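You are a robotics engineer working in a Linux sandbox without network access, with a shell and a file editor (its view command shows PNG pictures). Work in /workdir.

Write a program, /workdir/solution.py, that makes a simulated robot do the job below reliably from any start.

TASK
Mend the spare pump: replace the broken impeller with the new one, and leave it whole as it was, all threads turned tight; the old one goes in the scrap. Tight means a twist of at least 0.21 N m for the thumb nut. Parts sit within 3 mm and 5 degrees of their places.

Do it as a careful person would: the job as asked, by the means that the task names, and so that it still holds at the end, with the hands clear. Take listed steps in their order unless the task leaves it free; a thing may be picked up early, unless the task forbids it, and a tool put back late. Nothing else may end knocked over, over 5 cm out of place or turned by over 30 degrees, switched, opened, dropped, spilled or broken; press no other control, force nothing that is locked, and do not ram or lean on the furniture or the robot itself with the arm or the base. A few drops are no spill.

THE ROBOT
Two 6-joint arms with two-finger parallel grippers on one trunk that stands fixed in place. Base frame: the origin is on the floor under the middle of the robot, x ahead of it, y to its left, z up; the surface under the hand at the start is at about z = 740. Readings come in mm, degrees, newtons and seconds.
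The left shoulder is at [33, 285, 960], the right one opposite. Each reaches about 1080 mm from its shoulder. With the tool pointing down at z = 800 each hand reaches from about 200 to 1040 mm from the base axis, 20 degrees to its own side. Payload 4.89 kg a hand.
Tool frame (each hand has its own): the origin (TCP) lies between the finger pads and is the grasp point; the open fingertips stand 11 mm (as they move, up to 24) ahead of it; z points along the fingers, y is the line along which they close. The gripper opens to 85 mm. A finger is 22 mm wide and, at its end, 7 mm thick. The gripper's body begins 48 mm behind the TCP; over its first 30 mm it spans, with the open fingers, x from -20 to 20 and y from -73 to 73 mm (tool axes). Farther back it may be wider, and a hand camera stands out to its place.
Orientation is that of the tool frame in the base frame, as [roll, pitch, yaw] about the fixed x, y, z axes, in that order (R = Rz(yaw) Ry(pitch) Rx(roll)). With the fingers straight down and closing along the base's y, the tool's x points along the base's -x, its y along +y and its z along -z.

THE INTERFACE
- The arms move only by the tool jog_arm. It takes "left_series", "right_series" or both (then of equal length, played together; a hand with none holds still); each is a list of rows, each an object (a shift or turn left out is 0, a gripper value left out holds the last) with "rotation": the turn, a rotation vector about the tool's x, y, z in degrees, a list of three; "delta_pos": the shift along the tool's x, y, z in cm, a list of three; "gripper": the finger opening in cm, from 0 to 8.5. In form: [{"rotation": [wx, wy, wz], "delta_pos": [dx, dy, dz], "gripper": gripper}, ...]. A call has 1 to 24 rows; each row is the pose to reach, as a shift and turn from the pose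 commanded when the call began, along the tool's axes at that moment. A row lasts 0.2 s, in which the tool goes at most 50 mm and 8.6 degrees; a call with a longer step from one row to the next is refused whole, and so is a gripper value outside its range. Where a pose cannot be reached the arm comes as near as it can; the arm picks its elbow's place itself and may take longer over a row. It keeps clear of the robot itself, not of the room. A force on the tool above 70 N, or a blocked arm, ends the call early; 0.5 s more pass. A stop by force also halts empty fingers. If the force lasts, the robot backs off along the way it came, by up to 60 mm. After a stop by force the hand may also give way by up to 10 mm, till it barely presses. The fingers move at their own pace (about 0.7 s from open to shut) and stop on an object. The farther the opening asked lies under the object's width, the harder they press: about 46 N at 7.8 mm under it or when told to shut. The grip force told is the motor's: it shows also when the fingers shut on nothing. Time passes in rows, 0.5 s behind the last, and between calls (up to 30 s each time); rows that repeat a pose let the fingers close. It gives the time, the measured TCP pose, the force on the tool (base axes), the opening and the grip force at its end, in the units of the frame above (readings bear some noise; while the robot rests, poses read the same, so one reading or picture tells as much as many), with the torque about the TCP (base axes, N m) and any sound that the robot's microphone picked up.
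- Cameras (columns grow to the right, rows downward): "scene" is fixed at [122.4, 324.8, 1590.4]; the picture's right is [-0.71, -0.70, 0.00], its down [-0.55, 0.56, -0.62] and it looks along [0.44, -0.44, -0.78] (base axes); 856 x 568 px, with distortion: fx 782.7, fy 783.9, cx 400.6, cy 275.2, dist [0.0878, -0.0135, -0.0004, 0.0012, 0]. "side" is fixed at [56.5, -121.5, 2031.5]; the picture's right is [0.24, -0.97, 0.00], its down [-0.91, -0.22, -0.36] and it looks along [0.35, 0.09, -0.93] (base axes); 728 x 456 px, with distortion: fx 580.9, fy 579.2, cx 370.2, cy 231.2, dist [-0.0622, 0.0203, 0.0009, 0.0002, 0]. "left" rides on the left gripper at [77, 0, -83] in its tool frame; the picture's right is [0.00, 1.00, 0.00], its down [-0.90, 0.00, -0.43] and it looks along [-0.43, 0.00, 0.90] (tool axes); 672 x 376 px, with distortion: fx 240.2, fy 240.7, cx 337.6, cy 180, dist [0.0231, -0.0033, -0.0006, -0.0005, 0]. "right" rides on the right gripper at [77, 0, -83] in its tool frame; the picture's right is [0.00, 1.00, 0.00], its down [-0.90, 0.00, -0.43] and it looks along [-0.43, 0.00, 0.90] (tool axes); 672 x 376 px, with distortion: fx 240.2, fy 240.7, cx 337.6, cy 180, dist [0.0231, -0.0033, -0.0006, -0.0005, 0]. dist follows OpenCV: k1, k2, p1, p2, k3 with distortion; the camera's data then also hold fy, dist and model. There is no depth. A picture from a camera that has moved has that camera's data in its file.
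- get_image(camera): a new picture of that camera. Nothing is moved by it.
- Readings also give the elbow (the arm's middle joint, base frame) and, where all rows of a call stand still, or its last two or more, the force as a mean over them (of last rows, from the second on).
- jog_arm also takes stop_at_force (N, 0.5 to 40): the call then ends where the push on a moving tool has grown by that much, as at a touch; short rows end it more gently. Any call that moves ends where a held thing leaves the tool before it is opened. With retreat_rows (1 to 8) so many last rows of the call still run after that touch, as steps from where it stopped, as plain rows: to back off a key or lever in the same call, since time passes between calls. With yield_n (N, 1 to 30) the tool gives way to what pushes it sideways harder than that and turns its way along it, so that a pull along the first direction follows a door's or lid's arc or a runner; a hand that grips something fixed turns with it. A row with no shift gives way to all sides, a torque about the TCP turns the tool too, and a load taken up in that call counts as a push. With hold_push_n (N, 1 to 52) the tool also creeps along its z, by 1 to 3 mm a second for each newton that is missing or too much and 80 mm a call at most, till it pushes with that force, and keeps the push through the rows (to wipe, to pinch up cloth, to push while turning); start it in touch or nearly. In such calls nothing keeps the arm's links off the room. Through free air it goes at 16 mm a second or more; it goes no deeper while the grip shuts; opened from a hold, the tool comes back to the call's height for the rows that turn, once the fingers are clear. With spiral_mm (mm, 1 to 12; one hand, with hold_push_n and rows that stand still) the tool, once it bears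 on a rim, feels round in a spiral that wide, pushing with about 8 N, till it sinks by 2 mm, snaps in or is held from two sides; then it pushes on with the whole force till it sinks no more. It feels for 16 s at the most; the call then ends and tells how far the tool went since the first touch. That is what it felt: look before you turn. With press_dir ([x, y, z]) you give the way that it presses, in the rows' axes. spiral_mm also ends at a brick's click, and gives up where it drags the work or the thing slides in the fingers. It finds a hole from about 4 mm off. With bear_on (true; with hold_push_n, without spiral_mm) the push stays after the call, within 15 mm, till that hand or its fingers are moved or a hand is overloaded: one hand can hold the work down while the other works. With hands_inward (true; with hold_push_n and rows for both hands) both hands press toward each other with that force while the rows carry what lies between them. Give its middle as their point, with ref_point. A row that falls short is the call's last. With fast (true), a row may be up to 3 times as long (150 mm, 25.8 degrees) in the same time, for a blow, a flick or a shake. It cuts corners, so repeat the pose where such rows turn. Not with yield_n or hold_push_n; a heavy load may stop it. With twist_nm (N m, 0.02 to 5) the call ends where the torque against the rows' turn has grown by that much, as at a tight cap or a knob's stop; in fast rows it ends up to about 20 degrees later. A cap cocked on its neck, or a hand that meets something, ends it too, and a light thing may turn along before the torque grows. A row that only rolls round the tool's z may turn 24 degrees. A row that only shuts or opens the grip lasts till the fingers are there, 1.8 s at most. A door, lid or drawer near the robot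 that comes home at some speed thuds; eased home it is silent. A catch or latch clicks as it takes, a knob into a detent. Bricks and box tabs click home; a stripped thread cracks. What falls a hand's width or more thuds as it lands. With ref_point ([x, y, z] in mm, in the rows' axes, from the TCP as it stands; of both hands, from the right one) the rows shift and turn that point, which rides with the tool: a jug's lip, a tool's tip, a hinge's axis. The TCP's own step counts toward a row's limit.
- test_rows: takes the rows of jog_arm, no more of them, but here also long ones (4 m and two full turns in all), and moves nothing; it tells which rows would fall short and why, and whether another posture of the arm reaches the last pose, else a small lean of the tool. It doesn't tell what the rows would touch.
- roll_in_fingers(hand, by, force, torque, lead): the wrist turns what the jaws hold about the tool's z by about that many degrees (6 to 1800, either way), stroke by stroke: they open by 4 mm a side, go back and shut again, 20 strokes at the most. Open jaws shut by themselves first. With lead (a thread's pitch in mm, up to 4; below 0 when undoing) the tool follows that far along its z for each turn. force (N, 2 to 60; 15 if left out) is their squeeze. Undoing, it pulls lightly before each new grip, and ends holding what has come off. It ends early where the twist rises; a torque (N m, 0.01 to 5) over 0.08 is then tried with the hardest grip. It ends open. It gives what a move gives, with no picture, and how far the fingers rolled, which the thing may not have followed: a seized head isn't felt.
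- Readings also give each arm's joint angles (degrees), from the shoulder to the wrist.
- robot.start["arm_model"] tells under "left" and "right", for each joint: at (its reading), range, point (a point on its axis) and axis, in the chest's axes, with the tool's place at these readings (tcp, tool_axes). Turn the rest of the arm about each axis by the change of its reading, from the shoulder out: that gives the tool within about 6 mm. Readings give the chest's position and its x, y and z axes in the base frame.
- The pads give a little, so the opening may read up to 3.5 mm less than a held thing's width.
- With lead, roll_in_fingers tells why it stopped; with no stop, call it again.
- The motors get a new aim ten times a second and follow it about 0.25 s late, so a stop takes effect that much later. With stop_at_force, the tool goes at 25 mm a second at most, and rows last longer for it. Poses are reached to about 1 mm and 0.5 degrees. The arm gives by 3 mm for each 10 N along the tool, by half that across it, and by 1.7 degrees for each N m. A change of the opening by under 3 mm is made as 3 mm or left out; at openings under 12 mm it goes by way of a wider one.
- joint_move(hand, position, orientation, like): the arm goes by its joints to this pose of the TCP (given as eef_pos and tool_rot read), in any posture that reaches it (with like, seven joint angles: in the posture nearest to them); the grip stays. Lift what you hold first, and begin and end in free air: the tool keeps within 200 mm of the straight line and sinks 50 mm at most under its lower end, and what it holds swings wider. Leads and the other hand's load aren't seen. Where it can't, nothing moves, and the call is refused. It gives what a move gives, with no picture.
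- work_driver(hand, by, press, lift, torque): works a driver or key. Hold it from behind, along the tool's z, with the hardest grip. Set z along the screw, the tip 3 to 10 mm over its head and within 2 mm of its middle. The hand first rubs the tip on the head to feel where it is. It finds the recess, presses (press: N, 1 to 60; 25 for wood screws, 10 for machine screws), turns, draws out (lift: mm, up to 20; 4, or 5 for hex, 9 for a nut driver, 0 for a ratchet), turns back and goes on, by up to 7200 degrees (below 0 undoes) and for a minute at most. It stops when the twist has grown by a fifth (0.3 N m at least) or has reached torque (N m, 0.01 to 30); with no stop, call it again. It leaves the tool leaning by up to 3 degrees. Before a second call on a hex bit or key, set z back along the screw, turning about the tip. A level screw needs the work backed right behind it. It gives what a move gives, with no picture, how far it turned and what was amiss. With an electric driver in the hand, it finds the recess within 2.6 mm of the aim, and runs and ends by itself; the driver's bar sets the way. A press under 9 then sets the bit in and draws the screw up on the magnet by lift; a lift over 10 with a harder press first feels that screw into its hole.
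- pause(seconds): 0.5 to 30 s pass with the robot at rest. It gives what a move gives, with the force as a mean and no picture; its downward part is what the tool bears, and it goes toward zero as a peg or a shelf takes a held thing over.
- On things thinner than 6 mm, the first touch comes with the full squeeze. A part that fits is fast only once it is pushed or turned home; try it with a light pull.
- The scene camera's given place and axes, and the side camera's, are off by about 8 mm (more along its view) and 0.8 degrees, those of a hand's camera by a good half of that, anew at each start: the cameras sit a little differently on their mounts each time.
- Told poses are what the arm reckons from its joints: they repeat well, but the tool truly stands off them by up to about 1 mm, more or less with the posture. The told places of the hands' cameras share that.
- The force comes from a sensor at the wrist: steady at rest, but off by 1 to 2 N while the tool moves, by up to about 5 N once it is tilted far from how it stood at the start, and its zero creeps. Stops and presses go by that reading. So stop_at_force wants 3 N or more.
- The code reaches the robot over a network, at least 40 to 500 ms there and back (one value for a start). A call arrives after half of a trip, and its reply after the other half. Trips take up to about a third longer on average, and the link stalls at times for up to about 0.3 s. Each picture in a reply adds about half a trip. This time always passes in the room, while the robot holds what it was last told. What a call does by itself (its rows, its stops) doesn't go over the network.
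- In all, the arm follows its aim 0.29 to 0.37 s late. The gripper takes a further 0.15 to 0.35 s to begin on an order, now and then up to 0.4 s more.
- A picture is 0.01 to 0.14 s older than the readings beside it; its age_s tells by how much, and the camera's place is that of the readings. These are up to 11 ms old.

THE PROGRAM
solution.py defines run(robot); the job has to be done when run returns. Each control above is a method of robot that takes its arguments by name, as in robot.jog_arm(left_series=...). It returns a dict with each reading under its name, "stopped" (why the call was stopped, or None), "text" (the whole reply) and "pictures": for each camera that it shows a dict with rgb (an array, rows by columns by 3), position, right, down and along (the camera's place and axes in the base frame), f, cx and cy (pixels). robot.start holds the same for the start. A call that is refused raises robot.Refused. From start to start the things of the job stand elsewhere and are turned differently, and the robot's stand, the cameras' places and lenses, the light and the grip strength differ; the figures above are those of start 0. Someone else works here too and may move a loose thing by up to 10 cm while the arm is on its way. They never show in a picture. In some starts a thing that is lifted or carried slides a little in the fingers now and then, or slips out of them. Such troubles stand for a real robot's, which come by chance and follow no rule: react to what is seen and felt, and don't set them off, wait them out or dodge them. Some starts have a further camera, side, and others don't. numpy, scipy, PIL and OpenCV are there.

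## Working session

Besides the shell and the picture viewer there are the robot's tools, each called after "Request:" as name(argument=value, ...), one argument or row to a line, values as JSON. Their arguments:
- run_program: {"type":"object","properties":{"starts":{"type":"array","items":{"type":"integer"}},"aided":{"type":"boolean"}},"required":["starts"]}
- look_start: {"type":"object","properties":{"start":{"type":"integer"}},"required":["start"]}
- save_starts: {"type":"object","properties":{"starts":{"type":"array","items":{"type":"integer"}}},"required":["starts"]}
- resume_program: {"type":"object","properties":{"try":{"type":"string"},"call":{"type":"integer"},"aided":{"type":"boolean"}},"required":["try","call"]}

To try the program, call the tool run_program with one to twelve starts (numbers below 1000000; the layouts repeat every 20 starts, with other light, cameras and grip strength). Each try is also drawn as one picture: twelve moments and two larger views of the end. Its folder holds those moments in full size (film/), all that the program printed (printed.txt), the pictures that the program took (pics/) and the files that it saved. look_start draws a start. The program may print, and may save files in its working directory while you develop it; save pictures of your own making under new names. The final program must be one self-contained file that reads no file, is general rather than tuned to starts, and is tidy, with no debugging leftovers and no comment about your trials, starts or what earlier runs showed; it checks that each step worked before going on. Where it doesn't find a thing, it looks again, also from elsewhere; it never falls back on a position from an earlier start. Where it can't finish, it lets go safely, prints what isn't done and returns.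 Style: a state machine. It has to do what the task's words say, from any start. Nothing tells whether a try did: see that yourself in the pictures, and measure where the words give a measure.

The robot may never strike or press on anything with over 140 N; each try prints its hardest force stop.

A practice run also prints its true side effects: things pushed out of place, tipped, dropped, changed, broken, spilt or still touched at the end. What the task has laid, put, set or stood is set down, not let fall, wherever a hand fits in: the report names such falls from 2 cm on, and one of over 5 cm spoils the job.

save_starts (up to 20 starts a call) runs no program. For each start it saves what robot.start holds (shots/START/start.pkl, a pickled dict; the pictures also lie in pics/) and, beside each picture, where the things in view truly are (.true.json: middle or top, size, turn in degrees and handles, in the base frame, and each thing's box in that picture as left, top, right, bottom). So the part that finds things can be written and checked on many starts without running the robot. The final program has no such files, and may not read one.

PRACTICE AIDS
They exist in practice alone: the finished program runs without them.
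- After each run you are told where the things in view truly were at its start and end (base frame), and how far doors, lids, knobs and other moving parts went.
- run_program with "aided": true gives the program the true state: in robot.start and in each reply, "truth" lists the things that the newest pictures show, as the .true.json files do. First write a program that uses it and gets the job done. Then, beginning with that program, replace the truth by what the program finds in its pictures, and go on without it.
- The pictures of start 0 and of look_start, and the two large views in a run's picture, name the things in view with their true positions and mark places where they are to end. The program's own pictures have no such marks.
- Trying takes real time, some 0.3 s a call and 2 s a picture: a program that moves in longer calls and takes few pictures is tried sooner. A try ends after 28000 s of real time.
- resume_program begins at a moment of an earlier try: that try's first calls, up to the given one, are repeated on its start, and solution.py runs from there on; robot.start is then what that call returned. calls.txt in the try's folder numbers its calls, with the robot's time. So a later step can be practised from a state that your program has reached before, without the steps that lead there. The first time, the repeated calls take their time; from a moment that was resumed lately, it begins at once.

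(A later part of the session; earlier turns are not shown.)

Request:
run_program(
  starts=[101,102,104,105,106,108,109,110,111,112,113,118],
)

```text
start 101: the program ran to its end; ended at 830 s after 402 calls; force stops 0; side effects: none; picture: runs/032_start101/film.png
truly, at the start (base frame, mm): new impeller middle [551.0, 175.0, 754.0], turned -36.0 degrees; pump cover middle [420.0, 10.0, 890.0], turned -90.0 degrees; intake strainer middle [420.0, 10.0, 897.0], turned -90.0 degrees; thumb nut middle [420.0, 66.0, 907.0], turned -90.0 degrees; thumb nut middle [420.0, -46.0, 907.0], turned -90.0 degrees; scrap top [462.0, -186.0, 744.0], turned -94.0 degrees; leaflet middle [656.0, -170.0, 873.0], turned -88.0 degrees; red two-by-two brick middle [441.0, -299.0, 752.0], turned 91.0 degrees; scrap tray middle [462.0, -186.0, 752.0], turned -94.0 degrees; black round brick middle [436.0, -354.0, 752.0], turned 87.0 degrees; black two-by-two brick middle [443.0, -405.0, 752.0], turned 92.0 degrees; yellow two-by-ten building plate middle [383.0, -367.0, 745.0], turned -88.0 degrees; yellow two-by-two brick middle [445.0, -462.0, 752.0], turned -89.0 degrees; white two-by-two building plate middle [326.0, -303.0, 745.0], turned 91.0 degrees; black round brick middle [325.0, -361.0, 752.0], turned 85.0 degrees; blue two-by-two sloped brick middle [325.0, -419.0, 752.0], turned -89.0 degrees
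truly, at the end (base frame, mm): new impeller middle [420.0, 10.0, 876.0], turned -35.0 degrees; pump cover middle [420.0, 10.0, 890.0], turned -90.0 degrees; intake strainer middle [420.0, 10.0, 897.0], turned -90.0 degrees; thumb nut middle [420.0, 66.0, 907.0], turned -128.0 degrees; thumb nut middle [420.0, -46.0, 907.0], turned -131.0 degrees; broken impeller middle [461.0, -185.0, 758.0], turned -96.0 degrees; scrap top [462.0, -186.0, 744.0], turned -94.0 degrees; scrap tray middle [462.0, -186.0, 752.0], turned -94.0 degrees; leaflet middle [656.0, -170.0, 873.0], turned -88.0 degrees; grey base plate middle [351.0, -623.0, 745.0], turned 90.0 degrees; leaflet middle [674.0, -685.0, 873.0], turned -90.0 degrees; red two-by-two brick middle [441.0, -299.0, 752.0], turned 91.0 degrees; white two-by-two building plate middle [326.0, -303.0, 745.0], turned 91.0 degrees; yellow two-by-two brick middle [445.0, -462.0, 752.0], turned -89.0 degrees
left thumb nut: laid aside
right thumb nut: laid aside
strainer: laid aside
cover: laid aside
broken impeller: put in the scrap
Setback: the new impeller is not where it was.
new impeller: fitted
cover: fitted
strainer: fitted
right thumb nut: fitted
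left thumb nut: fitted
The right thumb nut has borne 0.34 N m.
right thumb nut: turned tight
The left thumb nut has borne 0.41 N m.
left thumb nut: turned tight
broken impeller: put in the scrap
The pump is mended, and the broken impeller is in the scrap.

start 102: the program ran to its end; ended at 1033 s after 437 calls; force stops 0; side effects: none; picture: runs/032_start102/film.png
truly, at the start (base frame, mm): new impeller middle [311.0, 188.0, 754.0], turned 123.0 degrees; pump cover middle [420.0, 10.0, 890.0], turned -90.0 degrees; intake strainer middle [420.0, 10.0, 897.0], turned -90.0 degrees; thumb nut middle [420.0, 66.0, 907.0], turned -90.0 degrees; thumb nut middle [420.0, -46.0, 907.0], turned -90.0 degrees; scrap top [484.0, -189.0, 744.0], turned -92.0 degrees; leaflet middle [666.0, -134.0, 873.0], turned -89.0 degrees; leaflet middle [886.0, -295.0, 873.0], turned 90.0 degrees; red two-by-two brick middle [441.0, -299.0, 752.0], turned 91.0 degrees; black round brick middle [437.0, -354.0, 752.0], turned 87.0 degrees; black two-by-two brick middle [443.0, -405.0, 752.0], turned 92.0 degrees; scrap tray middle [484.0, -189.0, 752.0], turned -92.0 degrees; yellow two-by-two brick middle [445.0, -461.0, 752.0], turned -89.0 degrees
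truly, at the end (base frame, mm): pump cover middle [420.0, 10.0, 890.0], turned -90.0 degrees; intake strainer middle [421.0, 11.0, 897.0], turned -90.0 degrees; thumb nut middle [420.0, 66.0, 907.0], turned -129.0 degrees; thumb nut middle [420.0, -46.0, 907.0], turned -132.0 degrees; broken impeller middle [483.0, -189.0, 758.0], turned -90.0 degrees; scrap top [484.0, -189.0, 744.0], turned -92.0 degrees; scrap tray middle [484.0, -189.0, 752.0], turned -92.0 degrees; leaflet middle [666.0, -134.0, 873.0], turned -89.0 degrees; grey base plate middle [351.0, -623.0, 745.0], turned 90.0 degrees; leaflet middle [674.0, -685.0, 873.0], turned -90.0 degrees; red two-by-two brick middle [441.0, -299.0, 752.0], turned 91.0 degrees; white two-by-two building plate middle [326.0, -303.0, 745.0], turned 91.0 degrees; yellow two-by-two brick middle [445.0, -461.0, 752.0], turned -89.0 degrees
left thumb nut: laid aside
right thumb nut: laid aside
strainer: laid aside
cover: laid aside
broken impeller: put in the scrap
Setback: the part left the fingers.
new impeller: fitted
cover: fitted
strainer: fitted
right thumb nut: fitted
left thumb nut: fitted
The right thumb nut has borne 0.39 N m.
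right thumb nut: turned tight
The left thumb nut has borne 0.36 N m.
left thumb nut: turned tight
broken impeller: put in the scrap
The pump is mended, and the broken impeller is in the scrap.

start 104: the program ran to its end; ended at 889 s after 443 calls; force stops 0; side effects: none; picture: runs/032_start104/film.png
truly, at the start (base frame, mm): new impeller middle [468.0, 265.0, 754.0], turned -158.0 degrees; pump cover middle [470.0, 60.0, 890.0], turned -90.0 degrees; intake strainer middle [470.0, 60.0, 897.0], turned -90.0 degrees; thumb nut middle [470.0, 116.0, 907.0], turned -90.0 degrees; thumb nut middle [470.0, 4.0, 907.0], turned -90.0 degrees; scrap top [465.0, -135.0, 744.0], turned -80.0 degrees; red two-by-two brick middle [491.0, -249.0, 752.0], turned 91.0 degrees; leaflet middle [712.0, -15.0, 873.0], turned -87.0 degrees; scrap tray middle [465.0, -135.0, 752.0], turned -80.0 degrees; black round brick middle [486.0, -304.0, 752.0], turned 87.0 degrees; black two-by-two brick middle [493.0, -355.0, 752.0], turned 92.0 degrees; yellow two-by-ten building plate middle [433.0, -317.0, 745.0], turned -88.0 degrees; white two-by-two building plate middle [376.0, -253.0, 745.0], turned 91.0 degrees; black round brick middle [375.0, -311.0, 752.0], turned 85.0 degrees; green two-by-four brick middle [318.0, -268.0, 752.0], turned -89.0 degrees; yellow two-by-two brick middle [495.0, -412.0, 752.0], turned -89.0 degrees
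truly, at the end (base frame, mm): new impeller middle [470.0, 60.0, 876.0], turned -158.0 degrees; pump cover middle [470.0, 60.0, 890.0], turned -90.0 degrees; intake strainer middle [471.0, 60.0, 897.0], turned -91.0 degrees; thumb nut middle [470.0, 116.0, 907.0], turned 26.0 degrees; thumb nut middle [470.0, 4.0, 907.0], turned -133.0 degrees; broken impeller middle [465.0, -133.0, 758.0], turned -90.0 degrees; scrap top [465.0, -135.0, 744.0], turned -80.0 degrees; leaflet middle [712.0, -15.0, 873.0], turned -87.0 degrees; scrap tray middle [465.0, -135.0, 752.0], turned -80.0 degrees; grey base plate middle [401.0, -573.0, 745.0], turned 90.0 degrees; red two-by-two brick middle [491.0, -249.0, 752.0], turned 91.0 degrees; white two-by-two building plate middle [376.0, -253.0, 745.0], turned 91.0 degrees
left thumb nut: laid aside
right thumb nut: laid aside
strainer: laid aside
cover: laid aside
broken impeller: put in the scrap
new impeller: fitted
cover: fitted
strainer: fitted
right thumb nut: fitted
Setback: the left thumb nut is not where it was.
left thumb nut: fitted
The right thumb nut has borne 0.37 N m.
right thumb nut: turned tight
The left thumb nut has borne 0.35 N m.
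left thumb nut: turned tight
broken impeller: put in the scrap
The pump is mended, and the broken impeller is in the scrap.

start 105: the program ran to its end; ended at 835 s after 394 calls; force stops 0; side effects: none; picture: runs/032_start105/film.png
truly, at the start (base frame, mm): new impeller middle [498.0, 176.0, 754.0], turned -32.0 degrees; pump cover middle [420.0, 10.0, 890.0], turned -90.0 degrees; intake strainer middle [420.0, 10.0, 897.0], turned -90.0 degrees; thumb nut middle [420.0, 66.0, 907.0], turned -90.0 degrees; thumb nut middle [420.0, -46.0, 907.0], turned -90.0 degrees; scrap top [433.0, -192.0, 744.0], turned -96.0 degrees; leaflet middle [654.0, -128.0, 873.0], turned -90.0 degrees; scrap tray middle [433.0, -192.0, 752.0], turned -96.0 degrees; red two-by-two brick middle [441.0, -299.0, 752.0], turned 91.0 degrees
truly, at the end (base frame, mm): new impeller middle [420.0, 10.0, 876.0], turned -31.0 degrees; pump cover middle [420.0, 10.0, 890.0], turned -90.0 degrees; intake strainer middle [420.0, 10.0, 897.0], turned -90.0 degrees; thumb nut middle [420.0, 66.0, 907.0], turned -132.0 degrees; thumb nut middle [420.0, -46.0, 907.0], turned -128.0 degrees; broken impeller middle [432.0, -190.0, 758.0], turned -90.0 degrees; scrap top [433.0, -192.0, 744.0], turned -96.0 degrees; leaflet middle [654.0, -128.0, 873.0], turned -90.0 degrees; scrap tray middle [433.0, -192.0, 752.0], turned -96.0 degrees; grey base plate middle [351.0, -623.0, 745.0], turned 90.0 degrees; leaflet middle [674.0, -685.0, 873.0], turned -90.0 degrees; red two-by-two brick middle [441.0, -299.0, 752.0], turned 91.0 degrees; white two-by-two building plate middle [326.0, -303.0, 745.0], turned 91.0 degrees; yellow two-by-two brick middle [445.0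, -462.0, 752.0], turned -89.0 degrees
left thumb nut: laid aside
right thumb nut: laid aside
strainer: laid aside
cover: laid aside
broken impeller: put in the scrap
new impeller: fitted
cover: fitted
strainer: fitted
right thumb nut: fitted
left thumb nut: fitted
The right thumb nut has borne 0.36 N m.
right thumb nut: turned tight
The left thumb nut has borne 0.38 N m.
left thumb nut: turned tight
broken impeller: put in the scrap
The pump is mended, and the broken impeller is in the scrap.

start 106: the program ran to its end; ended at 829 s after 396 calls; force stops 0; side effects: none; picture: runs/032_start106/film.png
truly, at the start (base frame, mm): new impeller middle [478.0, 233.0, 754.0], turned -176.0 degrees; pump cover middle [520.0, 10.0, 890.0], turned -90.0 degrees; intake strainer middle [520.0, 10.0, 897.0], turned -90.0 degrees; thumb nut middle [520.0, 66.0, 907.0], turned -90.0 degrees; thumb nut middle [520.0, -46.0, 907.0], turned -90.0 degrees; scrap top [543.0, -190.0, 744.0], turned -104.0 degrees; red two-by-two brick middle [541.0, -299.0, 752.0], turned 91.0 degrees; scrap tray middle [543.0, -190.0, 752.0], turned -104.0 degrees; black round brick middle [536.0, -354.0, 752.0], turned 87.0 degrees; white two-by-two building plate middle [426.0, -303.0, 745.0], turned 91.0 degrees; black round brick middle [425.0, -361.0, 752.0], turned 85.0 degrees; yellow two-by-ten building plate middle [483.0, -367.0, 745.0], turned -88.0 degrees; green two-by-four brick middle [368.0, -318.0, 752.0], turned -89.0 degrees; black two-by-two brick middle [543.0, -405.0, 752.0], turned 92.0 degrees; leaflet middle [750.0, -88.0, 873.0], turned -89.0 degrees; blue two-by-two sloped brick middle [425.0, -419.0, 752.0], turned -89.0 degrees
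truly, at the end (base frame, mm): new impeller middle [520.0, 10.0, 876.0], turned -176.0 degrees; pump cover middle [520.0, 10.0, 890.0], turned -90.0 degrees; intake strainer middle [520.0, 10.0, 897.0], turned -90.0 degrees; thumb nut middle [520.0, 66.0, 907.0], turned -131.0 degrees; thumb nut middle [520.0, -46.0, 907.0], turned -131.0 degrees; broken impeller middle [542.0, -187.0, 758.0], turned -90.0 degrees; scrap top [543.0, -190.0, 744.0], turned -104.0 degrees; leaflet middle [750.0, -88.0, 873.0], turned -89.0 degrees; scrap tray middle [543.0, -190.0, 752.0], turned -104.0 degrees; grey base plate middle [451.0, -623.0, 745.0], turned 90.0 degrees; red two-by-two brick middle [541.0, -299.0, 752.0], turned 91.0 degrees; white two-by-two building plate middle [426.0, -303.0, 745.0], turned 91.0 degrees; white two-by-three brick middle [367.0, -443.0, 752.0], turned -87.0 degrees
left thumb nut: laid aside
right thumb nut: laid aside
strainer: laid aside
cover: laid aside
broken impeller: put in the scrap
new impeller: fitted
cover: fitted
strainer: fitted
right thumb nut: fitted
left thumb nut: fitted
The right thumb nut has borne 0.37 N m.
right thumb nut: turned tight
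The left thumb nut has borne 0.37 N m.
left thumb nut: turned tight
broken impeller: put in the scrap
The pump is mended, and the broken impeller is in the scrap.

start 108: the program ran to its end; ended at 831 s after 416 calls; force stops 0; side effects: none; picture: runs/032_start108/film.png
truly, at the start (base frame, mm): new impeller middle [389.0, 25.0, 754.0], turned 69.0 degrees; pump cover middle [520.0, -90.0, 890.0], turned -90.0 degrees; intake strainer middle [520.0, -90.0, 897.0], turned -90.0 degrees; thumb nut middle [520.0, -34.0, 907.0], turned -90.0 degrees; thumb nut middle [520.0, -146.0, 907.0], turned -90.0 degrees; scrap top [460.0, -287.0, 744.0], turned -67.0 degrees; leaflet middle [760.0, -267.0, 873.0], turned -90.0 degrees; black round brick middle [536.0, -454.0, 752.0], turned 87.0 degrees; red two-by-two brick middle [541.0, -399.0, 752.0], turned 91.0 degrees; black two-by-two brick middle [543.0, -505.0, 752.0], turned 92.0 degrees; yellow two-by-two brick middle [545.0, -562.0, 752.0], turned -89.0 degrees; yellow two-by-ten building plate middle [483.0, -467.0, 745.0], turned -88.0 degrees; black round brick middle [425.0, -461.0, 752.0], turned 85.0 degrees; white two-by-two building plate middle [426.0, -403.0, 745.0], turned 91.0 degrees; blue two-by-two sloped brick middle [425.0, -519.0, 752.0], turned -89.0 degrees; scrap tray middle [460.0, -287.0, 752.0], turned -67.0 degrees
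truly, at the end (base frame, mm): new impeller middle [520.0, -90.0, 876.0], turned 69.0 degrees; pump cover middle [520.0, -90.0, 890.0], turned -89.0 degrees; intake strainer middle [520.0, -90.0, 897.0], turned -90.0 degrees; thumb nut middle [520.0, -34.0, 907.0], turned -139.0 degrees; thumb nut middle [520.0, -146.0, 907.0], turned -131.0 degrees; broken impeller middle [458.0, -285.0, 758.0], turned -90.0 degrees; scrap top [460.0, -287.0, 744.0], turned -67.0 degrees; scrap tray middle [460.0, -287.0, 752.0], turned -67.0 degrees; leaflet middle [760.0, -267.0, 873.0], turned -90.0 degrees; grey base plate middle [451.0, -723.0, 745.0], turned 90.0 degrees; white two-by-three brick middle [367.0, -543.0, 752.0], turned -87.0 degrees; blue two-by-two sloped brick middle [425.0, -519.0, 752.0], turned -89.0 degrees; red two-by-two brick middle [541.0, -399.0, 752.0], turned 91.0 degrees; orange round brick middle [358.0, -485.0, 752.0], turned 96.0 degrees; yellow two-by-two brick middle [545.0, -562.0, 752.0], turned -89.0 degrees; white two-by-two building plate middle [426.0, -403.0, 745.0], turned 91.0 degrees
left thumb nut: laid aside
right thumb nut: laid aside
strainer: laid aside
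cover: laid aside
broken impeller: put in the scrap
new impeller: fitted
cover: fitted
strainer: fitted
right thumb nut: fitted
Setback: the part left the fingers.
left thumb nut: fitted
The right thumb nut has borne 0.38 N m.
right thumb nut: turned tight
The left thumb nut has borne 0.42 N m.
left thumb nut: turned tight
broken impeller: put in the scrap
The pump is mended, and the broken impeller is in the scrap.

start 109: the program ran to its end; ended at 902 s after 412 calls; force stops 0; side effects: none; picture: runs/032_start109/film.png
truly, at the start (base frame, mm): new impeller middle [481.0, 158.0, 754.0], turned 134.0 degrees; pump cover middle [420.0, 10.0, 890.0], turned -90.0 degrees; intake strainer middle [420.0, 10.0, 897.0], turned -90.0 degrees; thumb nut middle [420.0, 66.0, 907.0], turned -90.0 degrees; thumb nut middle [420.0, -46.0, 907.0], turned -90.0 degrees; scrap top [437.0, -183.0, 744.0], turned -100.0 degrees; leaflet middle [671.0, -118.0, 873.0], turned -89.0 degrees
truly, at the end (base frame, mm): new impeller middle [420.0, 10.0, 876.0], turned 115.0 degrees; pump cover middle [420.0, 10.0, 890.0], turned -90.0 degrees; intake strainer middle [420.0, 10.0, 897.0], turned -90.0 degrees; thumb nut middle [420.0, 66.0, 907.0], turned -131.0 degrees; thumb nut middle [420.0, -46.0, 907.0], turned -137.0 degrees; broken impeller middle [435.0, -180.0, 758.0], turned -94.0 degrees; scrap top [437.0, -183.0, 744.0], turned -100.0 degrees; scrap tray middle [437.0, -183.0, 752.0], turned -100.0 degrees; leaflet middle [671.0, -118.0, 873.0], turned -89.0 degrees; grey base plate middle [351.0, -623.0, 745.0], turned 90.0 degrees; leaflet middle [674.0, -685.0, 873.0], turned -90.0 degrees; red two-by-two brick middle [441.0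, -299.0, 752.0], turned 91.0 degrees; white two-by-two building plate middle [326.0, -303.0, 745.0], turned 91.0 degrees; yellow two-by-two brick middle [445.0, -462.0, 752.0], turned -89.0 degrees
left thumb nut: laid aside
right thumb nut: laid aside
strainer: laid aside
cover: laid aside
broken impeller: put in the scrap
new impeller: fitted
cover: fitted
strainer: fitted
right thumb nut: fitted
left thumb nut: fitted
The right thumb nut has borne 0.34 N m.
right thumb nut: turned tight
The left thumb nut has borne 0.35 N m.
left thumb nut: turned tight
broken impeller: put in the scrap
The pump is mended, and the broken impeller is in the scrap.

start 110: the program ran to its end; ended at 839 s after 401 calls; force stops 0; side effects: none; picture: runs/032_start110/film.png
truly, at the start (base frame, mm): new impeller middle [492.0, 189.0, 754.0], turned 144.0 degrees; pump cover middle [470.0, 10.0, 890.0], turned -90.0 degrees; intake strainer middle [470.0, 10.0, 897.0], turned -90.0 degrees; thumb nut middle [470.0, 66.0, 907.0], turned -90.0 degrees; thumb nut middle [470.0, -46.0, 907.0], turned -90.0 degrees; scrap top [470.0, -203.0, 744.0], turned -85.0 degrees; leaflet middle [721.0, -92.0, 873.0], turned -92.0 degrees; scrap tray middle [470.0, -203.0, 752.0], turned -85.0 degrees; red two-by-two brick middle [491.0, -299.0, 752.0], turned 91.0 degrees
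truly, at the end (base frame, mm): new impeller middle [470.0, 10.0, 876.0], turned 144.0 degrees; pump cover middle [469.0, 11.0, 890.0], turned -90.0 degrees; intake strainer middle [470.0, 11.0, 897.0], turned -90.0 degrees; thumb nut middle [470.0, 66.0, 907.0], turned -131.0 degrees; thumb nut middle [470.0, -46.0, 907.0], turned -129.0 degrees; broken impeller middle [470.0, -200.0, 758.0], turned -90.0 degrees; scrap top [470.0, -203.0, 744.0], turned -85.0 degrees; leaflet middle [721.0, -92.0, 873.0], turned -92.0 degrees; scrap tray middle [470.0, -203.0, 752.0], turned -85.0 degrees; grey base plate middle [401.0, -623.0, 745.0], turned 90.0 degrees; red two-by-two brick middle [491.0, -299.0, 752.0], turned 91.0 degrees; white two-by-two building plate middle [376.0, -303.0, 745.0], turned 91.0 degrees
left thumb nut: laid aside
right thumb nut: laid aside
strainer: laid aside
cover: laid aside
broken impeller: put in the scrap
new impeller: fitted
cover: fitted
strainer: fitted
right thumb nut: fitted
left thumb nut: fitted
The right thumb nut has borne 0.38 N m.
right thumb nut: turned tight
The left thumb nut has borne 0.43 N m.
left thumb nut: turned tight
broken impeller: put in the scrap
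The pump is mended, and the broken impeller is in the scrap.

start 111: the program ran to its end; ended at 959 s after 398 calls; force stops 0; side effects: none; picture: runs/032_start111/film.png
truly, at the start (base frame, mm): new impeller middle [294.0, 179.0, 754.0], turned -14.0 degrees; pump cover middle [420.0, 10.0, 890.0], turned -90.0 degrees; intake strainer middle [420.0, 10.0, 897.0], turned -90.0 degrees; thumb nut middle [420.0, 66.0, 907.0], turned -90.0 degrees; thumb nut middle [420.0, -46.0, 907.0], turned -90.0 degrees; scrap top [417.0, -178.0, 744.0], turned -72.0 degrees; leaflet middle [664.0, -146.0, 873.0], turned -91.0 degrees; scrap tray middle [417.0, -178.0, 752.0], turned -72.0 degrees; red two-by-two brick middle [441.0, -299.0, 752.0], turned 91.0 degrees; black round brick middle [436.0, -354.0, 752.0], turned 87.0 degrees; black two-by-two brick middle [443.0, -405.0, 752.0], turned 92.0 degrees; yellow two-by-ten building plate middle [383.0, -367.0, 745.0], turned -88.0 degrees; white two-by-two building plate middle [326.0, -303.0, 745.0], turned 91.0 degrees; black round brick middle [325.0, -361.0, 752.0], turned 85.0 degrees; yellow two-by-two brick middle [445.0, -462.0, 752.0], turned -89.0 degrees; green two-by-four brick middle [268.0, -318.0, 752.0], turned -89.0 degrees
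truly, at the end (base frame, mm): new impeller middle [420.0, 10.0, 876.0], turned -15.0 degrees; pump cover middle [420.0, 10.0, 890.0], turned -90.0 degrees; intake strainer middle [420.0, 10.0, 897.0], turned -90.0 degrees; thumb nut middle [420.0, 66.0, 907.0], turned -129.0 degrees; thumb nut middle [420.0, -46.0, 907.0], turned -132.0 degrees; broken impeller middle [416.0, -176.0, 758.0], turned -90.0 degrees; scrap top [417.0, -178.0, 744.0], turned -72.0 degrees; scrap tray middle [417.0, -178.0, 752.0], turned -72.0 degrees; leaflet middle [664.0, -146.0, 873.0], turned -91.0 degrees; grey base plate middle [351.0, -623.0, 745.0], turned 90.0 degrees; leaflet middle [674.0, -685.0, 873.0], turned -90.0 degrees; red two-by-two brick middle [441.0, -299.0, 752.0], turned 91.0 degrees; white two-by-two building plate middle [326.0, -303.0, 745.0], turned 91.0 degrees; yellow two-by-two brick middle [445.0, -462.0, 752.0], turned -89.0 degrees
left thumb nut: laid aside
right thumb nut: laid aside
strainer: laid aside
cover: laid aside
broken impeller: put in the scrap
new impeller: fitted
cover: fitted
strainer: fitted
right thumb nut: fitted
left thumb nut: fitted
The right thumb nut has borne 0.35 N m.
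right thumb nut: turned tight
The left thumb nut has borne 0.36 N m.
left thumb nut: turned tight
broken impeller: put in the scrap
The pump is mended, and the broken impeller is in the scrap.

start 112: the program ran to its end; ended at 940 s after 399 calls; force stops 0; side effects: none; picture: runs/032_start112/film.png
truly, at the start (base frame, mm): new impeller middle [337.0, 161.0, 754.0], turned -116.0 degrees; pump cover middle [470.0, 60.0, 890.0], turned -90.0 degrees; intake strainer middle [470.0, 60.0, 897.0], turned -90.0 degrees; thumb nut middle [470.0, 116.0, 907.0], turned -90.0 degrees; thumb nut middle [470.0, 4.0, 907.0], turned -90.0 degrees; scrap top [469.0, -146.0, 744.0], turned -79.0 degrees; scrap tray middle [469.0, -146.0, 752.0], turned -79.0 degrees; leaflet middle [716.0, -132.0, 873.0], turned -90.0 degrees
truly, at the end (base frame, mm): new impeller middle [470.0, 60.0, 876.0], turned -114.0 degrees; pump cover middle [471.0, 60.0, 890.0], turned -90.0 degrees; intake strainer middle [471.0, 60.0, 897.0], turned -90.0 degrees; thumb nut middle [470.0, 116.0, 907.0], turned -128.0 degrees; thumb nut middle [470.0, 4.0, 907.0], turned -131.0 degrees; broken impeller middle [468.0, -144.0, 758.0], turned -89.0 degrees; scrap top [469.0, -146.0, 744.0], turned -79.0 degrees; scrap tray middle [469.0, -146.0, 752.0], turned -79.0 degrees; leaflet middle [716.0, -132.0, 873.0], turned -90.0 degrees; grey base plate middle [401.0, -573.0, 745.0], turned 90.0 degrees; red two-by-two brick middle [491.0, -249.0, 752.0], turned 91.0 degrees; white two-by-two building plate middle [376.0, -253.0, 745.0], turned 91.0 degrees
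left thumb nut: laid aside
right thumb nut: laid aside
strainer: laid aside
cover: laid aside
broken impeller: put in the scrap
new impeller: fitted
cover: fitted
strainer: fitted
right thumb nut: fitted
left thumb nut: fitted
The right thumb nut has borne 0.40 N m.
right thumb nut: turned tight
The left thumb nut has borne 0.40 N m.
left thumb nut: turned tight
broken impeller: put in the scrap
The pump is mended, and the broken impeller is in the scrap.

start 113: the program ran to its end; ended at 844 s after 393 calls; force stops 0; side effects: none; picture: runs/032_start113/film.png
truly, at the start (base frame, mm): new impeller middle [567.0, 199.0, 754.0], turned -74.0 degrees; pump cover middle [520.0, 10.0, 890.0], turned -90.0 degrees; intake strainer middle [520.0, 10.0, 897.0], turned -90.0 degrees; thumb nut middle [520.0, 66.0, 907.0], turned -90.0 degrees; thumb nut middle [520.0, -46.0, 907.0], turned -90.0 degrees; scrap top [512.0, -195.0, 744.0], turned -78.0 degrees; leaflet middle [750.0, -113.0, 873.0], turned -91.0 degrees; red two-by-two brick middle [541.0, -299.0, 752.0], turned 91.0 degrees; black round brick middle [537.0, -354.0, 752.0], turned 87.0 degrees; black two-by-two brick middle [543.0, -405.0, 752.0], turned 92.0 degrees; yellow two-by-two brick middle [545.0, -461.0, 752.0], turned -89.0 degrees; yellow two-by-ten building plate middle [484.0, -367.0, 745.0], turned -88.0 degrees; scrap tray middle [512.0, -195.0, 752.0], turned -78.0 degrees; black round brick middle [425.0, -361.0, 752.0], turned 85.0 degrees; white two-by-two building plate middle [426.0, -303.0, 745.0], turned 91.0 degrees; blue two-by-two sloped brick middle [425.0, -419.0, 752.0], turned -89.0 degrees
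truly, at the end (base frame, mm): new impeller middle [520.0, 10.0, 876.0], turned -70.0 degrees; pump cover middle [520.0, 11.0, 890.0], turned -90.0 degrees; intake strainer middle [521.0, 10.0, 897.0], turned -90.0 degrees; thumb nut middle [520.0, 66.0, 907.0], turned -129.0 degrees; thumb nut middle [520.0, -46.0, 907.0], turned -132.0 degrees; broken impeller middle [510.0, -193.0, 758.0], turned -90.0 degrees; scrap top [512.0, -195.0, 744.0], turned -78.0 degrees; leaflet middle [750.0, -113.0, 873.0], turned -91.0 degrees; scrap tray middle [512.0, -195.0, 752.0], turned -78.0 degrees; grey base plate middle [451.0, -623.0, 745.0], turned 90.0 degrees; red two-by-two brick middle [541.0, -299.0, 752.0], turned 91.0 degrees; white two-by-two building plate middle [426.0, -303.0, 745.0], turned 91.0 degrees; white two-by-three brick middle [367.0, -443.0, 752.0], turned -87.0 degrees
left thumb nut: laid aside
right thumb nut: laid aside
strainer: laid aside
cover: laid aside
broken impeller: put in the scrap
new impeller: fitted
cover: fitted
strainer: fitted
right thumb nut: fitted
left thumb nut: fitted
The right thumb nut has borne 0.38 N m.
right thumb nut: turned tight
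The left thumb nut has borne 0.34 N m.
left thumb nut: turned tight
broken impeller: put in the scrap
The pump is mended, and the broken impeller is in the scrap.

start 118: the program ran to its end; ended at 1100 s after 488 calls; force stops 0; side effects: none; picture: runs/032_start118/film.png
truly, at the start (base frame, mm): new impeller middle [594.0, 169.0, 754.0], turned -92.0 degrees; pump cover middle [420.0, 10.0, 890.0], turned -90.0 degrees; intake strainer middle [420.0, 10.0, 897.0], turned -90.0 degrees; thumb nut middle [420.0, 66.0, 907.0], turned -90.0 degrees; thumb nut middle [420.0, -46.0, 907.0], turned -90.0 degrees; scrap top [476.0, -177.0, 744.0], turned -72.0 degrees; leaflet middle [670.0, -124.0, 873.0], turned -89.0 degrees; scrap tray middle [476.0, -177.0, 752.0], turned -72.0 degrees; red two-by-two brick middle [441.0, -299.0, 752.0], turned 91.0 degrees; black round brick middle [436.0, -354.0, 752.0], turned 87.0 degrees
truly, at the end (base frame, mm): new impeller middle [420.0, 10.0, 876.0], turned -92.0 degrees; pump cover middle [421.0, 10.0, 890.0], turned -90.0 degrees; intake strainer middle [420.0, 10.0, 897.0], turned -90.0 degrees; thumb nut middle [420.0, 66.0, 907.0], turned -137.0 degrees; thumb nut middle [420.0, -46.0, 907.0], turned -136.0 degrees; broken impeller middle [476.0, -176.0, 758.0], turned -85.0 degrees; scrap top [476.0, -177.0, 744.0], turned -72.0 degrees; scrap tray middle [476.0, -177.0, 752.0], turned -72.0 degrees; leaflet middle [670.0, -124.0, 873.0], turned -89.0 degrees; grey base plate middle [351.0, -623.0, 745.0], turned 90.0 degrees; leaflet middle [674.0, -685.0, 873.0], turned -90.0 degrees; red two-by-two brick middle [441.0, -299.0, 752.0], turned 91.0 degrees; white two-by-two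 building plate middle [326.0, -303.0, 745.0], turned 91.0 degrees; yellow two-by-two brick middle [445.0, -462.0, 752.0], turned -89.0 degrees
left thumb nut: laid aside
right thumb nut: laid aside
Setback: the part left the fingers.
Setback: the part left the fingers.
Setback: the right hand did not get the strainer.
strainer: laid aside
cover: laid aside
broken impeller: put in the scrap
new impeller: fitted
cover: fitted
strainer: fitted
right thumb nut: fitted
left thumb nut: fitted
The right thumb nut has borne 0.37 N m.
right thumb nut: turned tight
The left thumb nut has borne 0.36 N m.
left thumb nut: turned tight
broken impeller: put in the scrap
The pump is mended, and the broken impeller is in the scrap.
```

```bash
cd /workdir; ls; ls runs | tail -15; ls runs/032_start118 runs/032_start118/pics | head -100; cat runs/032_start118/printed.txt
```

```text
dev
old
pics
runs
shots
solution.py
src
start0
v
029_start31
030_start31
031_start10
032_start101
032_start102
032_start104
032_start105
032_start106
032_start108
032_start109
032_start110
032_start111
032_start112
032_start113
032_start118
runs/032_start118:
calls.txt
film
film.png
pics
printed.txt
solution.py

runs/032_start118/pics:
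000_left.json
000_left.png
000_right.json
000_right.png
000_scene.json
000_scene.png
000_side.json
000_side.png
006_left.json
006_left.png
009_left.json
009_left.png
011_left.json
011_left.png
014_left.json
014_left.png
018_left.json
018_left.png
021_left.json
021_left.png
023_left.json
023_left.png
026_left.json
026_left.png
028_left.json
028_left.png
031_left.json
031_left.png
033_left.json
033_left.png
036_left.json
036_left.png
038_left.json
038_left.png
041_left.json
041_left.png
044_left.json
044_left.png
088_left.json
088_left.png
096_left.json
096_left.png
099_left.json
099_left.png
101_left.json
101_left.png
141_left.json
141_left.png
147_left.json
147_left.png
151_left.json
151_left.png
153_left.json
153_left.png
164_left.json
164_left.png
167_left.json
167_left.png
169_left.json
169_left.png
172_left.json
172_left.png
174_left.json
174_left.png
177_left.json
177_left.png
187_left.json
187_left.png
190_left.json
190_left.png
192_left.json
192_left.png
195_left.json
195_left.png
197_left.json
197_left.png
200_left.json
200_left.png
209_left.json
209_left.png
228_left.json
228_left.png
231_left.json
231_left.png
233_left.json
233_left.png
235_left.json
235_left.png
237_left.json
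237_left.png
249_left.json
left thumb nut: laid aside
right thumb nut: laid aside
Setback: the part left the fingers.
Setback: the part left the fingers.
Setback: the right hand did not get the strainer.
strainer: laid aside
cover: laid aside
broken impeller: put in the scrap
new impeller: fitted
cover: fitted
strainer: fitted
right thumb nut: fitted
left thumb nut: fitted
The right thumb nut has borne 0.37 N m.
right thumb nut: turned tight
The left thumb nut has borne 0.36 N m.
left thumb nut: turned tight
broken impeller: put in the scrap
The pump is mended, and the broken impeller is in the scrap.
```

View /workdir/runs/032_start118/film.png

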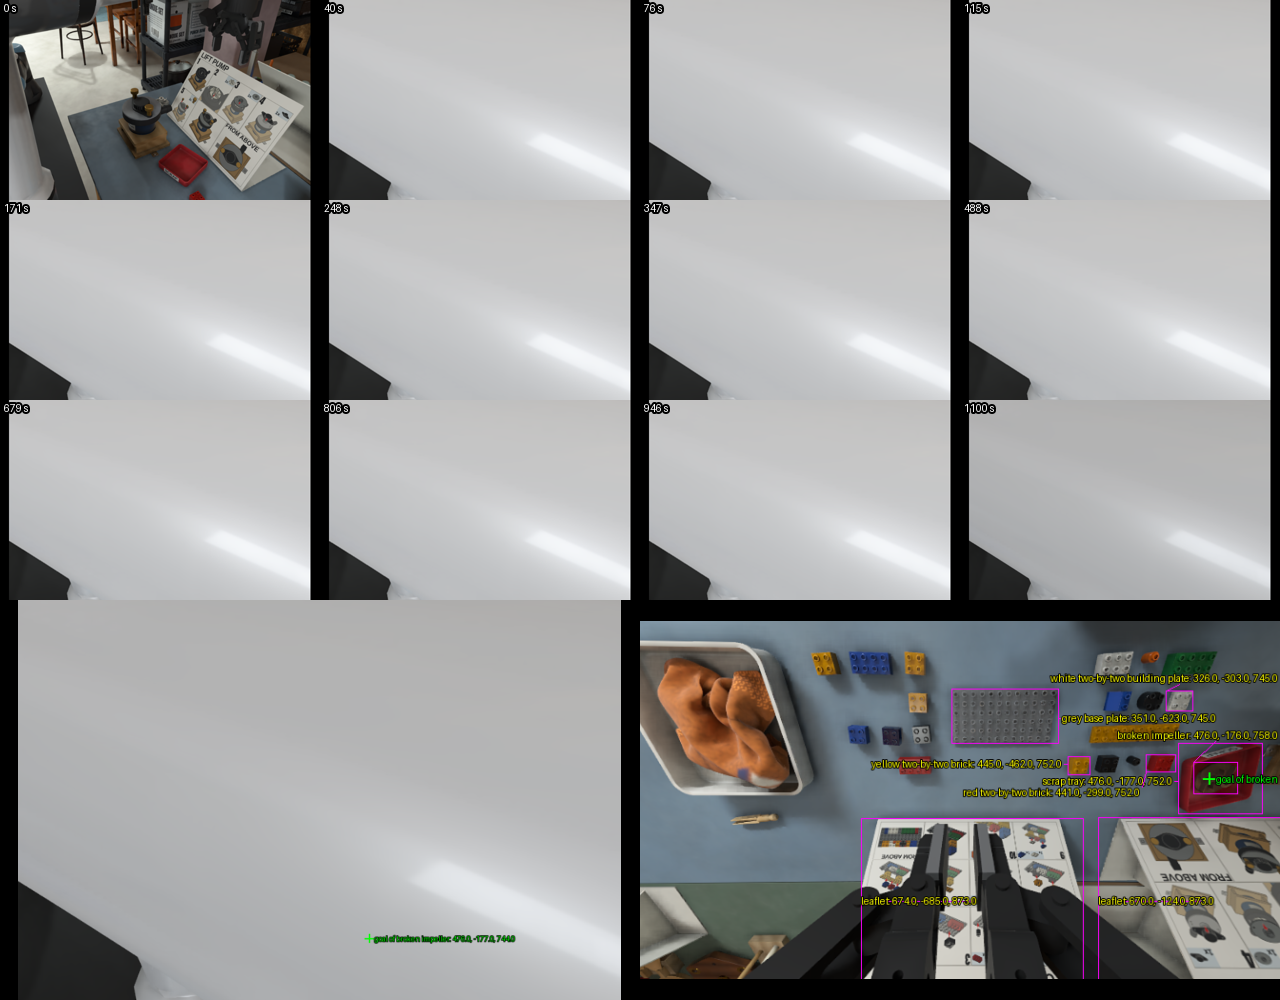

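```bash
cd /workdir; sed -n 138,262p runs/032_start118/calls.txt | cut -c1-220; ls runs/032_start118/pics | grep png | sed -n 25,75p | tr '\n' ' '
```

```text
138 336.1 s jog_arm
139 336.5 s get_image
140 340.2 s jog_arm
141 342.5 s jog_arm
142 342.9 s get_image
143 344.3 s jog_arm
144 347.0 s jog_arm
145 349.3 s jog_arm
146 351.1 s jog_arm
147 352.4 s jog_arm
148 354.1 s jog_arm
149 355.4 s jog_arm
150 358.9 s jog_arm
151 359.2 s get_image
152 371.2 s jog_arm
153 371.6 s get_image
154 374.3 s jog_arm
155 374.6 s get_image
156 375.3 s test_rows
157 377.4 s jog_arm
158 377.8 s get_image
159 380.2 s jog_arm
160 380.5 s get_image
161 384.3 s jog_arm
162 386.6 s jog_arm
163 387.0 s get_image
164 388.5 s jog_arm
165 391.2 s jog_arm
166 393.3 s jog_arm
167 395.8 s jog_arm
168 397.6 s jog_arm
169 402.2 s jog_arm
170 405.8 s jog_arm
171 406.2 s get_image
172 406.9 s test_rows
173 410.9 s jog_arm
174 412.9 s jog_arm
175 417.3 s jog_arm
176 419.4 s jog_arm
177 420.9 s jog_arm
178 422.8 s jog_arm
179 424.1 s jog_arm
180 428.1 s jog_arm
181 433.4 s jog_arm
182 437.9 s jog_arm
183 441.9 s jog_arm
184 443.6 s jog_arm
185 445.3 s jog_arm
186 446.6 s jog_arm
187 450.1 s jog_arm
188 450.5 s get_image
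189 462.6 s jog_arm
190 463.0 s get_image
191 465.2 s jog_arm
192 465.5 s get_image
193 467.9 s jog_arm
194 468.2 s get_image
195 470.4 s jog_arm
196 470.7 s get_image
197 473.1 s jog_arm
198 474.8 s jog_arm
199 476.1 s jog_arm
200 478.8 s jog_arm
201 481.1 s jog_arm
202 483.6 s jog_arm
203 484.0 s test_rows
204 485.5 s jog_arm
205 488.0 s jog_arm
206 495.2 s jog_arm
207 495.6 s get_image
208 497.3 s jog_arm
209 500.0 s jog_arm
210 502.7 s jog_arm
211 504.3 s jog_arm
212 506.0 s jog_arm
213 506.4 s get_image
214 508.4 s jog_arm
215 510.2 s jog_arm
216 510.5 s get_image
217 512.8 s jog_arm
218 513.1 s get_image
219 515.4 s jog_arm
220 517.5 s jog_arm
221 518.8 s jog_arm
222 521.5 s jog_arm
223 523.7 s jog_arm
224 526.6 s jog_arm
225 527.0 s test_rows
226 528.5 s jog_arm
227 531.4 s jog_arm
228 538.6 s jog_arm
229 539.0 s get_image
230 540.8 s jog_arm
231 543.5 s jog_arm
232 546.1 s jog_arm
233 547.8 s jog_arm
234 549.5 s jog_arm
235 549.9 s get_image
236 552.0 s jog_arm
237 554.1 s jog_arm
238 556.5 s jog_arm
239 557.8 s jog_arm
240 560.5 s jog_arm
241 562.2 s jog_arm
242 565.3 s jog_arm
243 567.1 s jog_arm
244 570.2 s jog_arm
245 570.6 s get_image
246 571.1 s test_rows
247 572.7 s jog_arm
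248 579.9 s jog_arm
249 580.2 s get_image
250 581.7 s jog_arm
251 584.4 s jog_arm
252 587.3 s jog_arm
253 588.9 s jog_arm
254 590.6 s jog_arm
255 592.5 s jog_arm
256 594.0 s jog_arm
257 594.4 s get_image
258 595.9 s jog_arm
259 596.2 s get_image
260 600.1 s jog_arm
261 600.4 s get_image
262 602.2 s test_rows
147_left.png 151_left.png 153_left.png 164_left.png 167_left.png 169_left.png 172_left.png 174_left.png 177_left.png 187_left.png 190_left.png 192_left.png 195_left.png 197_left.png 200_left.png 209_left.png 228_left.png 231_left.png 233_left.png 235_left.png 237_left.png 249_left.png 255_left.png 258_left.png 260_left.png 272_left.png 279_left.png 289_left.png 294_left.png 302_left.png 304_left.png 306_left.png 310_left.png 318_left.png 332_left.png 335_left.png 339_left.png 348_left.png 356_left.png 359_left.png 364_left.png 372_left.png 378_left.png 381_left.png 386_left.png 394_left.png 435_left.png 437_left.png 441_left.png 450_left.png 454_left.png 
```

```bash
cd /workdir; wc -l src/*; cat src/50*
```

```text
    9 src/00_head.py
   81 src/10_geometry.py
  274 src/20_vision.py
  186 src/30_parts.py
  169 src/40_hand.py
   90 src/50_table.py
  643 src/60_job.py
 1452 total


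# ---------------------------------------------------------------- room on the table

def chroma(rgb):
    logs = np.log(np.asarray(rgb, np.float32) + 4)
    return np.stack([logs[..., 0] - logs[..., 2], logs[..., 1] - (logs[..., 0] + logs[..., 2]) / 2], -1)


class TableMap:
    """Where the table round the pump is bare. Its colour is the one that prevails on the pump's near side."""

    HALF, CELL = 400.0, 4.0

    def __init__(self, views, pump, colour=None):
        self.centre, self.colour = pump[:3, 3], colour
        steps = np.arange(-self.HALF, self.HALF + 1, self.CELL)
        x, y = np.meshgrid(steps, steps, indexing='ij')
        self.places = np.dstack([x, y, 0 * x]) + self.centre
        near = (x < 40) & (np.hypot(x, y) > 120) & (np.hypot(x, y) < 200)
        bare = np.zeros(x.shape, bool)
        for view in views:
            clear = view.without(pump_bodies(pump)).clear
            seen = plan_view(view, clear, self.centre, self.HALF, self.centre[2], self.CELL) > 0.99
            top = plan_view(view, cv2.blur(view.rgb, (3, 3)), self.centre, self.HALF, self.centre[2], self.CELL)
            if self.colour is None:
                self.colour = np.median(top[near & seen], 0)
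            shade = top.sum(2) / self.colour.sum()
            bare |= seen & (norm(chroma(top) - chroma(self.colour), axis=2) < 0.14) & (shade > 0.4) & (shade < 1.9)
        bare = cv2.medianBlur(bare.astype(np.uint8), 3)
        labels = cv2.connectedComponents(bare, connectivity=4)[1]
        bare = (labels == np.bincount(labels[near & (bare > 0)], minlength=2).argmax()).astype(np.uint8)
        extent = cv2.fillConvexPoly(bare.copy(), cv2.convexHull(cv2.findNonZero(bare)), 1)
        leaflet = cv2.morphologyEx((1 - bare) * (x > 110), cv2.MORPH_OPEN,
                                   cv2.getStructuringElement(cv2.MORPH_ELLIPSE, (25, 25)))
        self.room, self.inland = self.distances(bare), self.distances(extent * (1 - leaflet))
        self.before_leaflet = self.distances(1 - leaflet) - self.distances(leaflet)

    def distances(self, free):
        return cv2.distanceTransform(np.pad(free, 1), cv2.DIST_L2, 5)[1:-1, 1:-1] * self.CELL

    def at(self, grid, places):
        cells = np.round((places[..., :2] - self.centre[:2] + self.HALF) / self.CELL).astype(int)
        cells = np.clip(cells, 0, len(grid) - 1)
        return grid[cells[..., 0], cells[..., 1]]

    def tint(self, colours):
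        """The warmth, greenness and brightness of these colours against the table's, glare left out."""
        matt = colours[colours.max(1) < 245]
        colour = np.median(matt if len(matt) > 2 else colours, 0)
        return np.r_[chroma(colour) - chroma(self.colour), colour.sum() / self.colour.sum()]

    def hand_room(self, pose, opening, columns, shifts=np.zeros((1, 3))):
        """The gap round the hand at this pose, for each shift of it. The leaflet leans back by 30 degrees."""
        half = opening / 2
        balls = [(0, 0, z, 46) for z in (95, 140, 190, 240)] + [(-82, 0, 92, 26), (-55, 0, 110, 22)]
        for side in (1, -1):
            balls += [(0, side * (half + 2), 9 - finger_reach(opening), 9), (0, side * (half + 8), 15, 14),
                      (0, side * (38 + 0.17 * opening), 55, 22)]
        balls = np.array(balls, float)
        centres, radii = carry(pose, balls[:, :3]) + shifts[:, None], balls[:, 3]
        heights = centres[..., 2] - self.centre[2]
        leaflet = 0.87 * self.at(self.before_leaflet, centres) + 0.5 * heights - radii
        return np.min([gaps(centres, radii, columns), leaflet.min(-1), (heights - radii)[:, :6].min(-1)], 0)


def columns_of(kind, pose):
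    """Columns (x, y, top, radius) that cover a thing."""
    if tilt_of(pose) < 10:
        return [(*carry(pose, column[:3]), column[3]) for column in kind.columns]
    points = carry(pose, kind.shape.points)
    middle = (points.max(0) + points.min(0))[:2] / 2
    return [(*middle, points[:, 2].max(), norm(points[:, :2] - middle, axis=1).max())]


def pump_columns(pump):
    """Columns that cover the pump's casing, studs and outlet, its stand and the stand's brackets."""
    columns = [(0, 0, 130, 71), (0, STUD, 162, 4), (0, -STUD, 162, 4), (75, -25, 140, 18), (95, -25, 140, 18)]
    columns += [(x, y, 62, 14) for x, y, _ in box(np.linspace(-51, 51, 6), np.linspace(-71, 71, 8), (0,))]
    columns += [(0, 96, 12, 15), (0, -96, 12, 15)]
    return [(*carry(pump, column[:3]), column[3]) for column in columns]


def gaps(centres, radii, columns):
    """The least gap between balls (along the last axis but one of centres) and columns."""
    least = np.inf
    for x, y, top, radius in columns:
        level, above = np.hypot(centres[..., 0] - x, centres[..., 1] - y) - radius, centres[..., 2] - top
        least = np.minimum(least, np.where((level > 0) & (above > 0), np.hypot(level, above), np.maximum(level, above)))
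    return (least - radii).min(-1)
```

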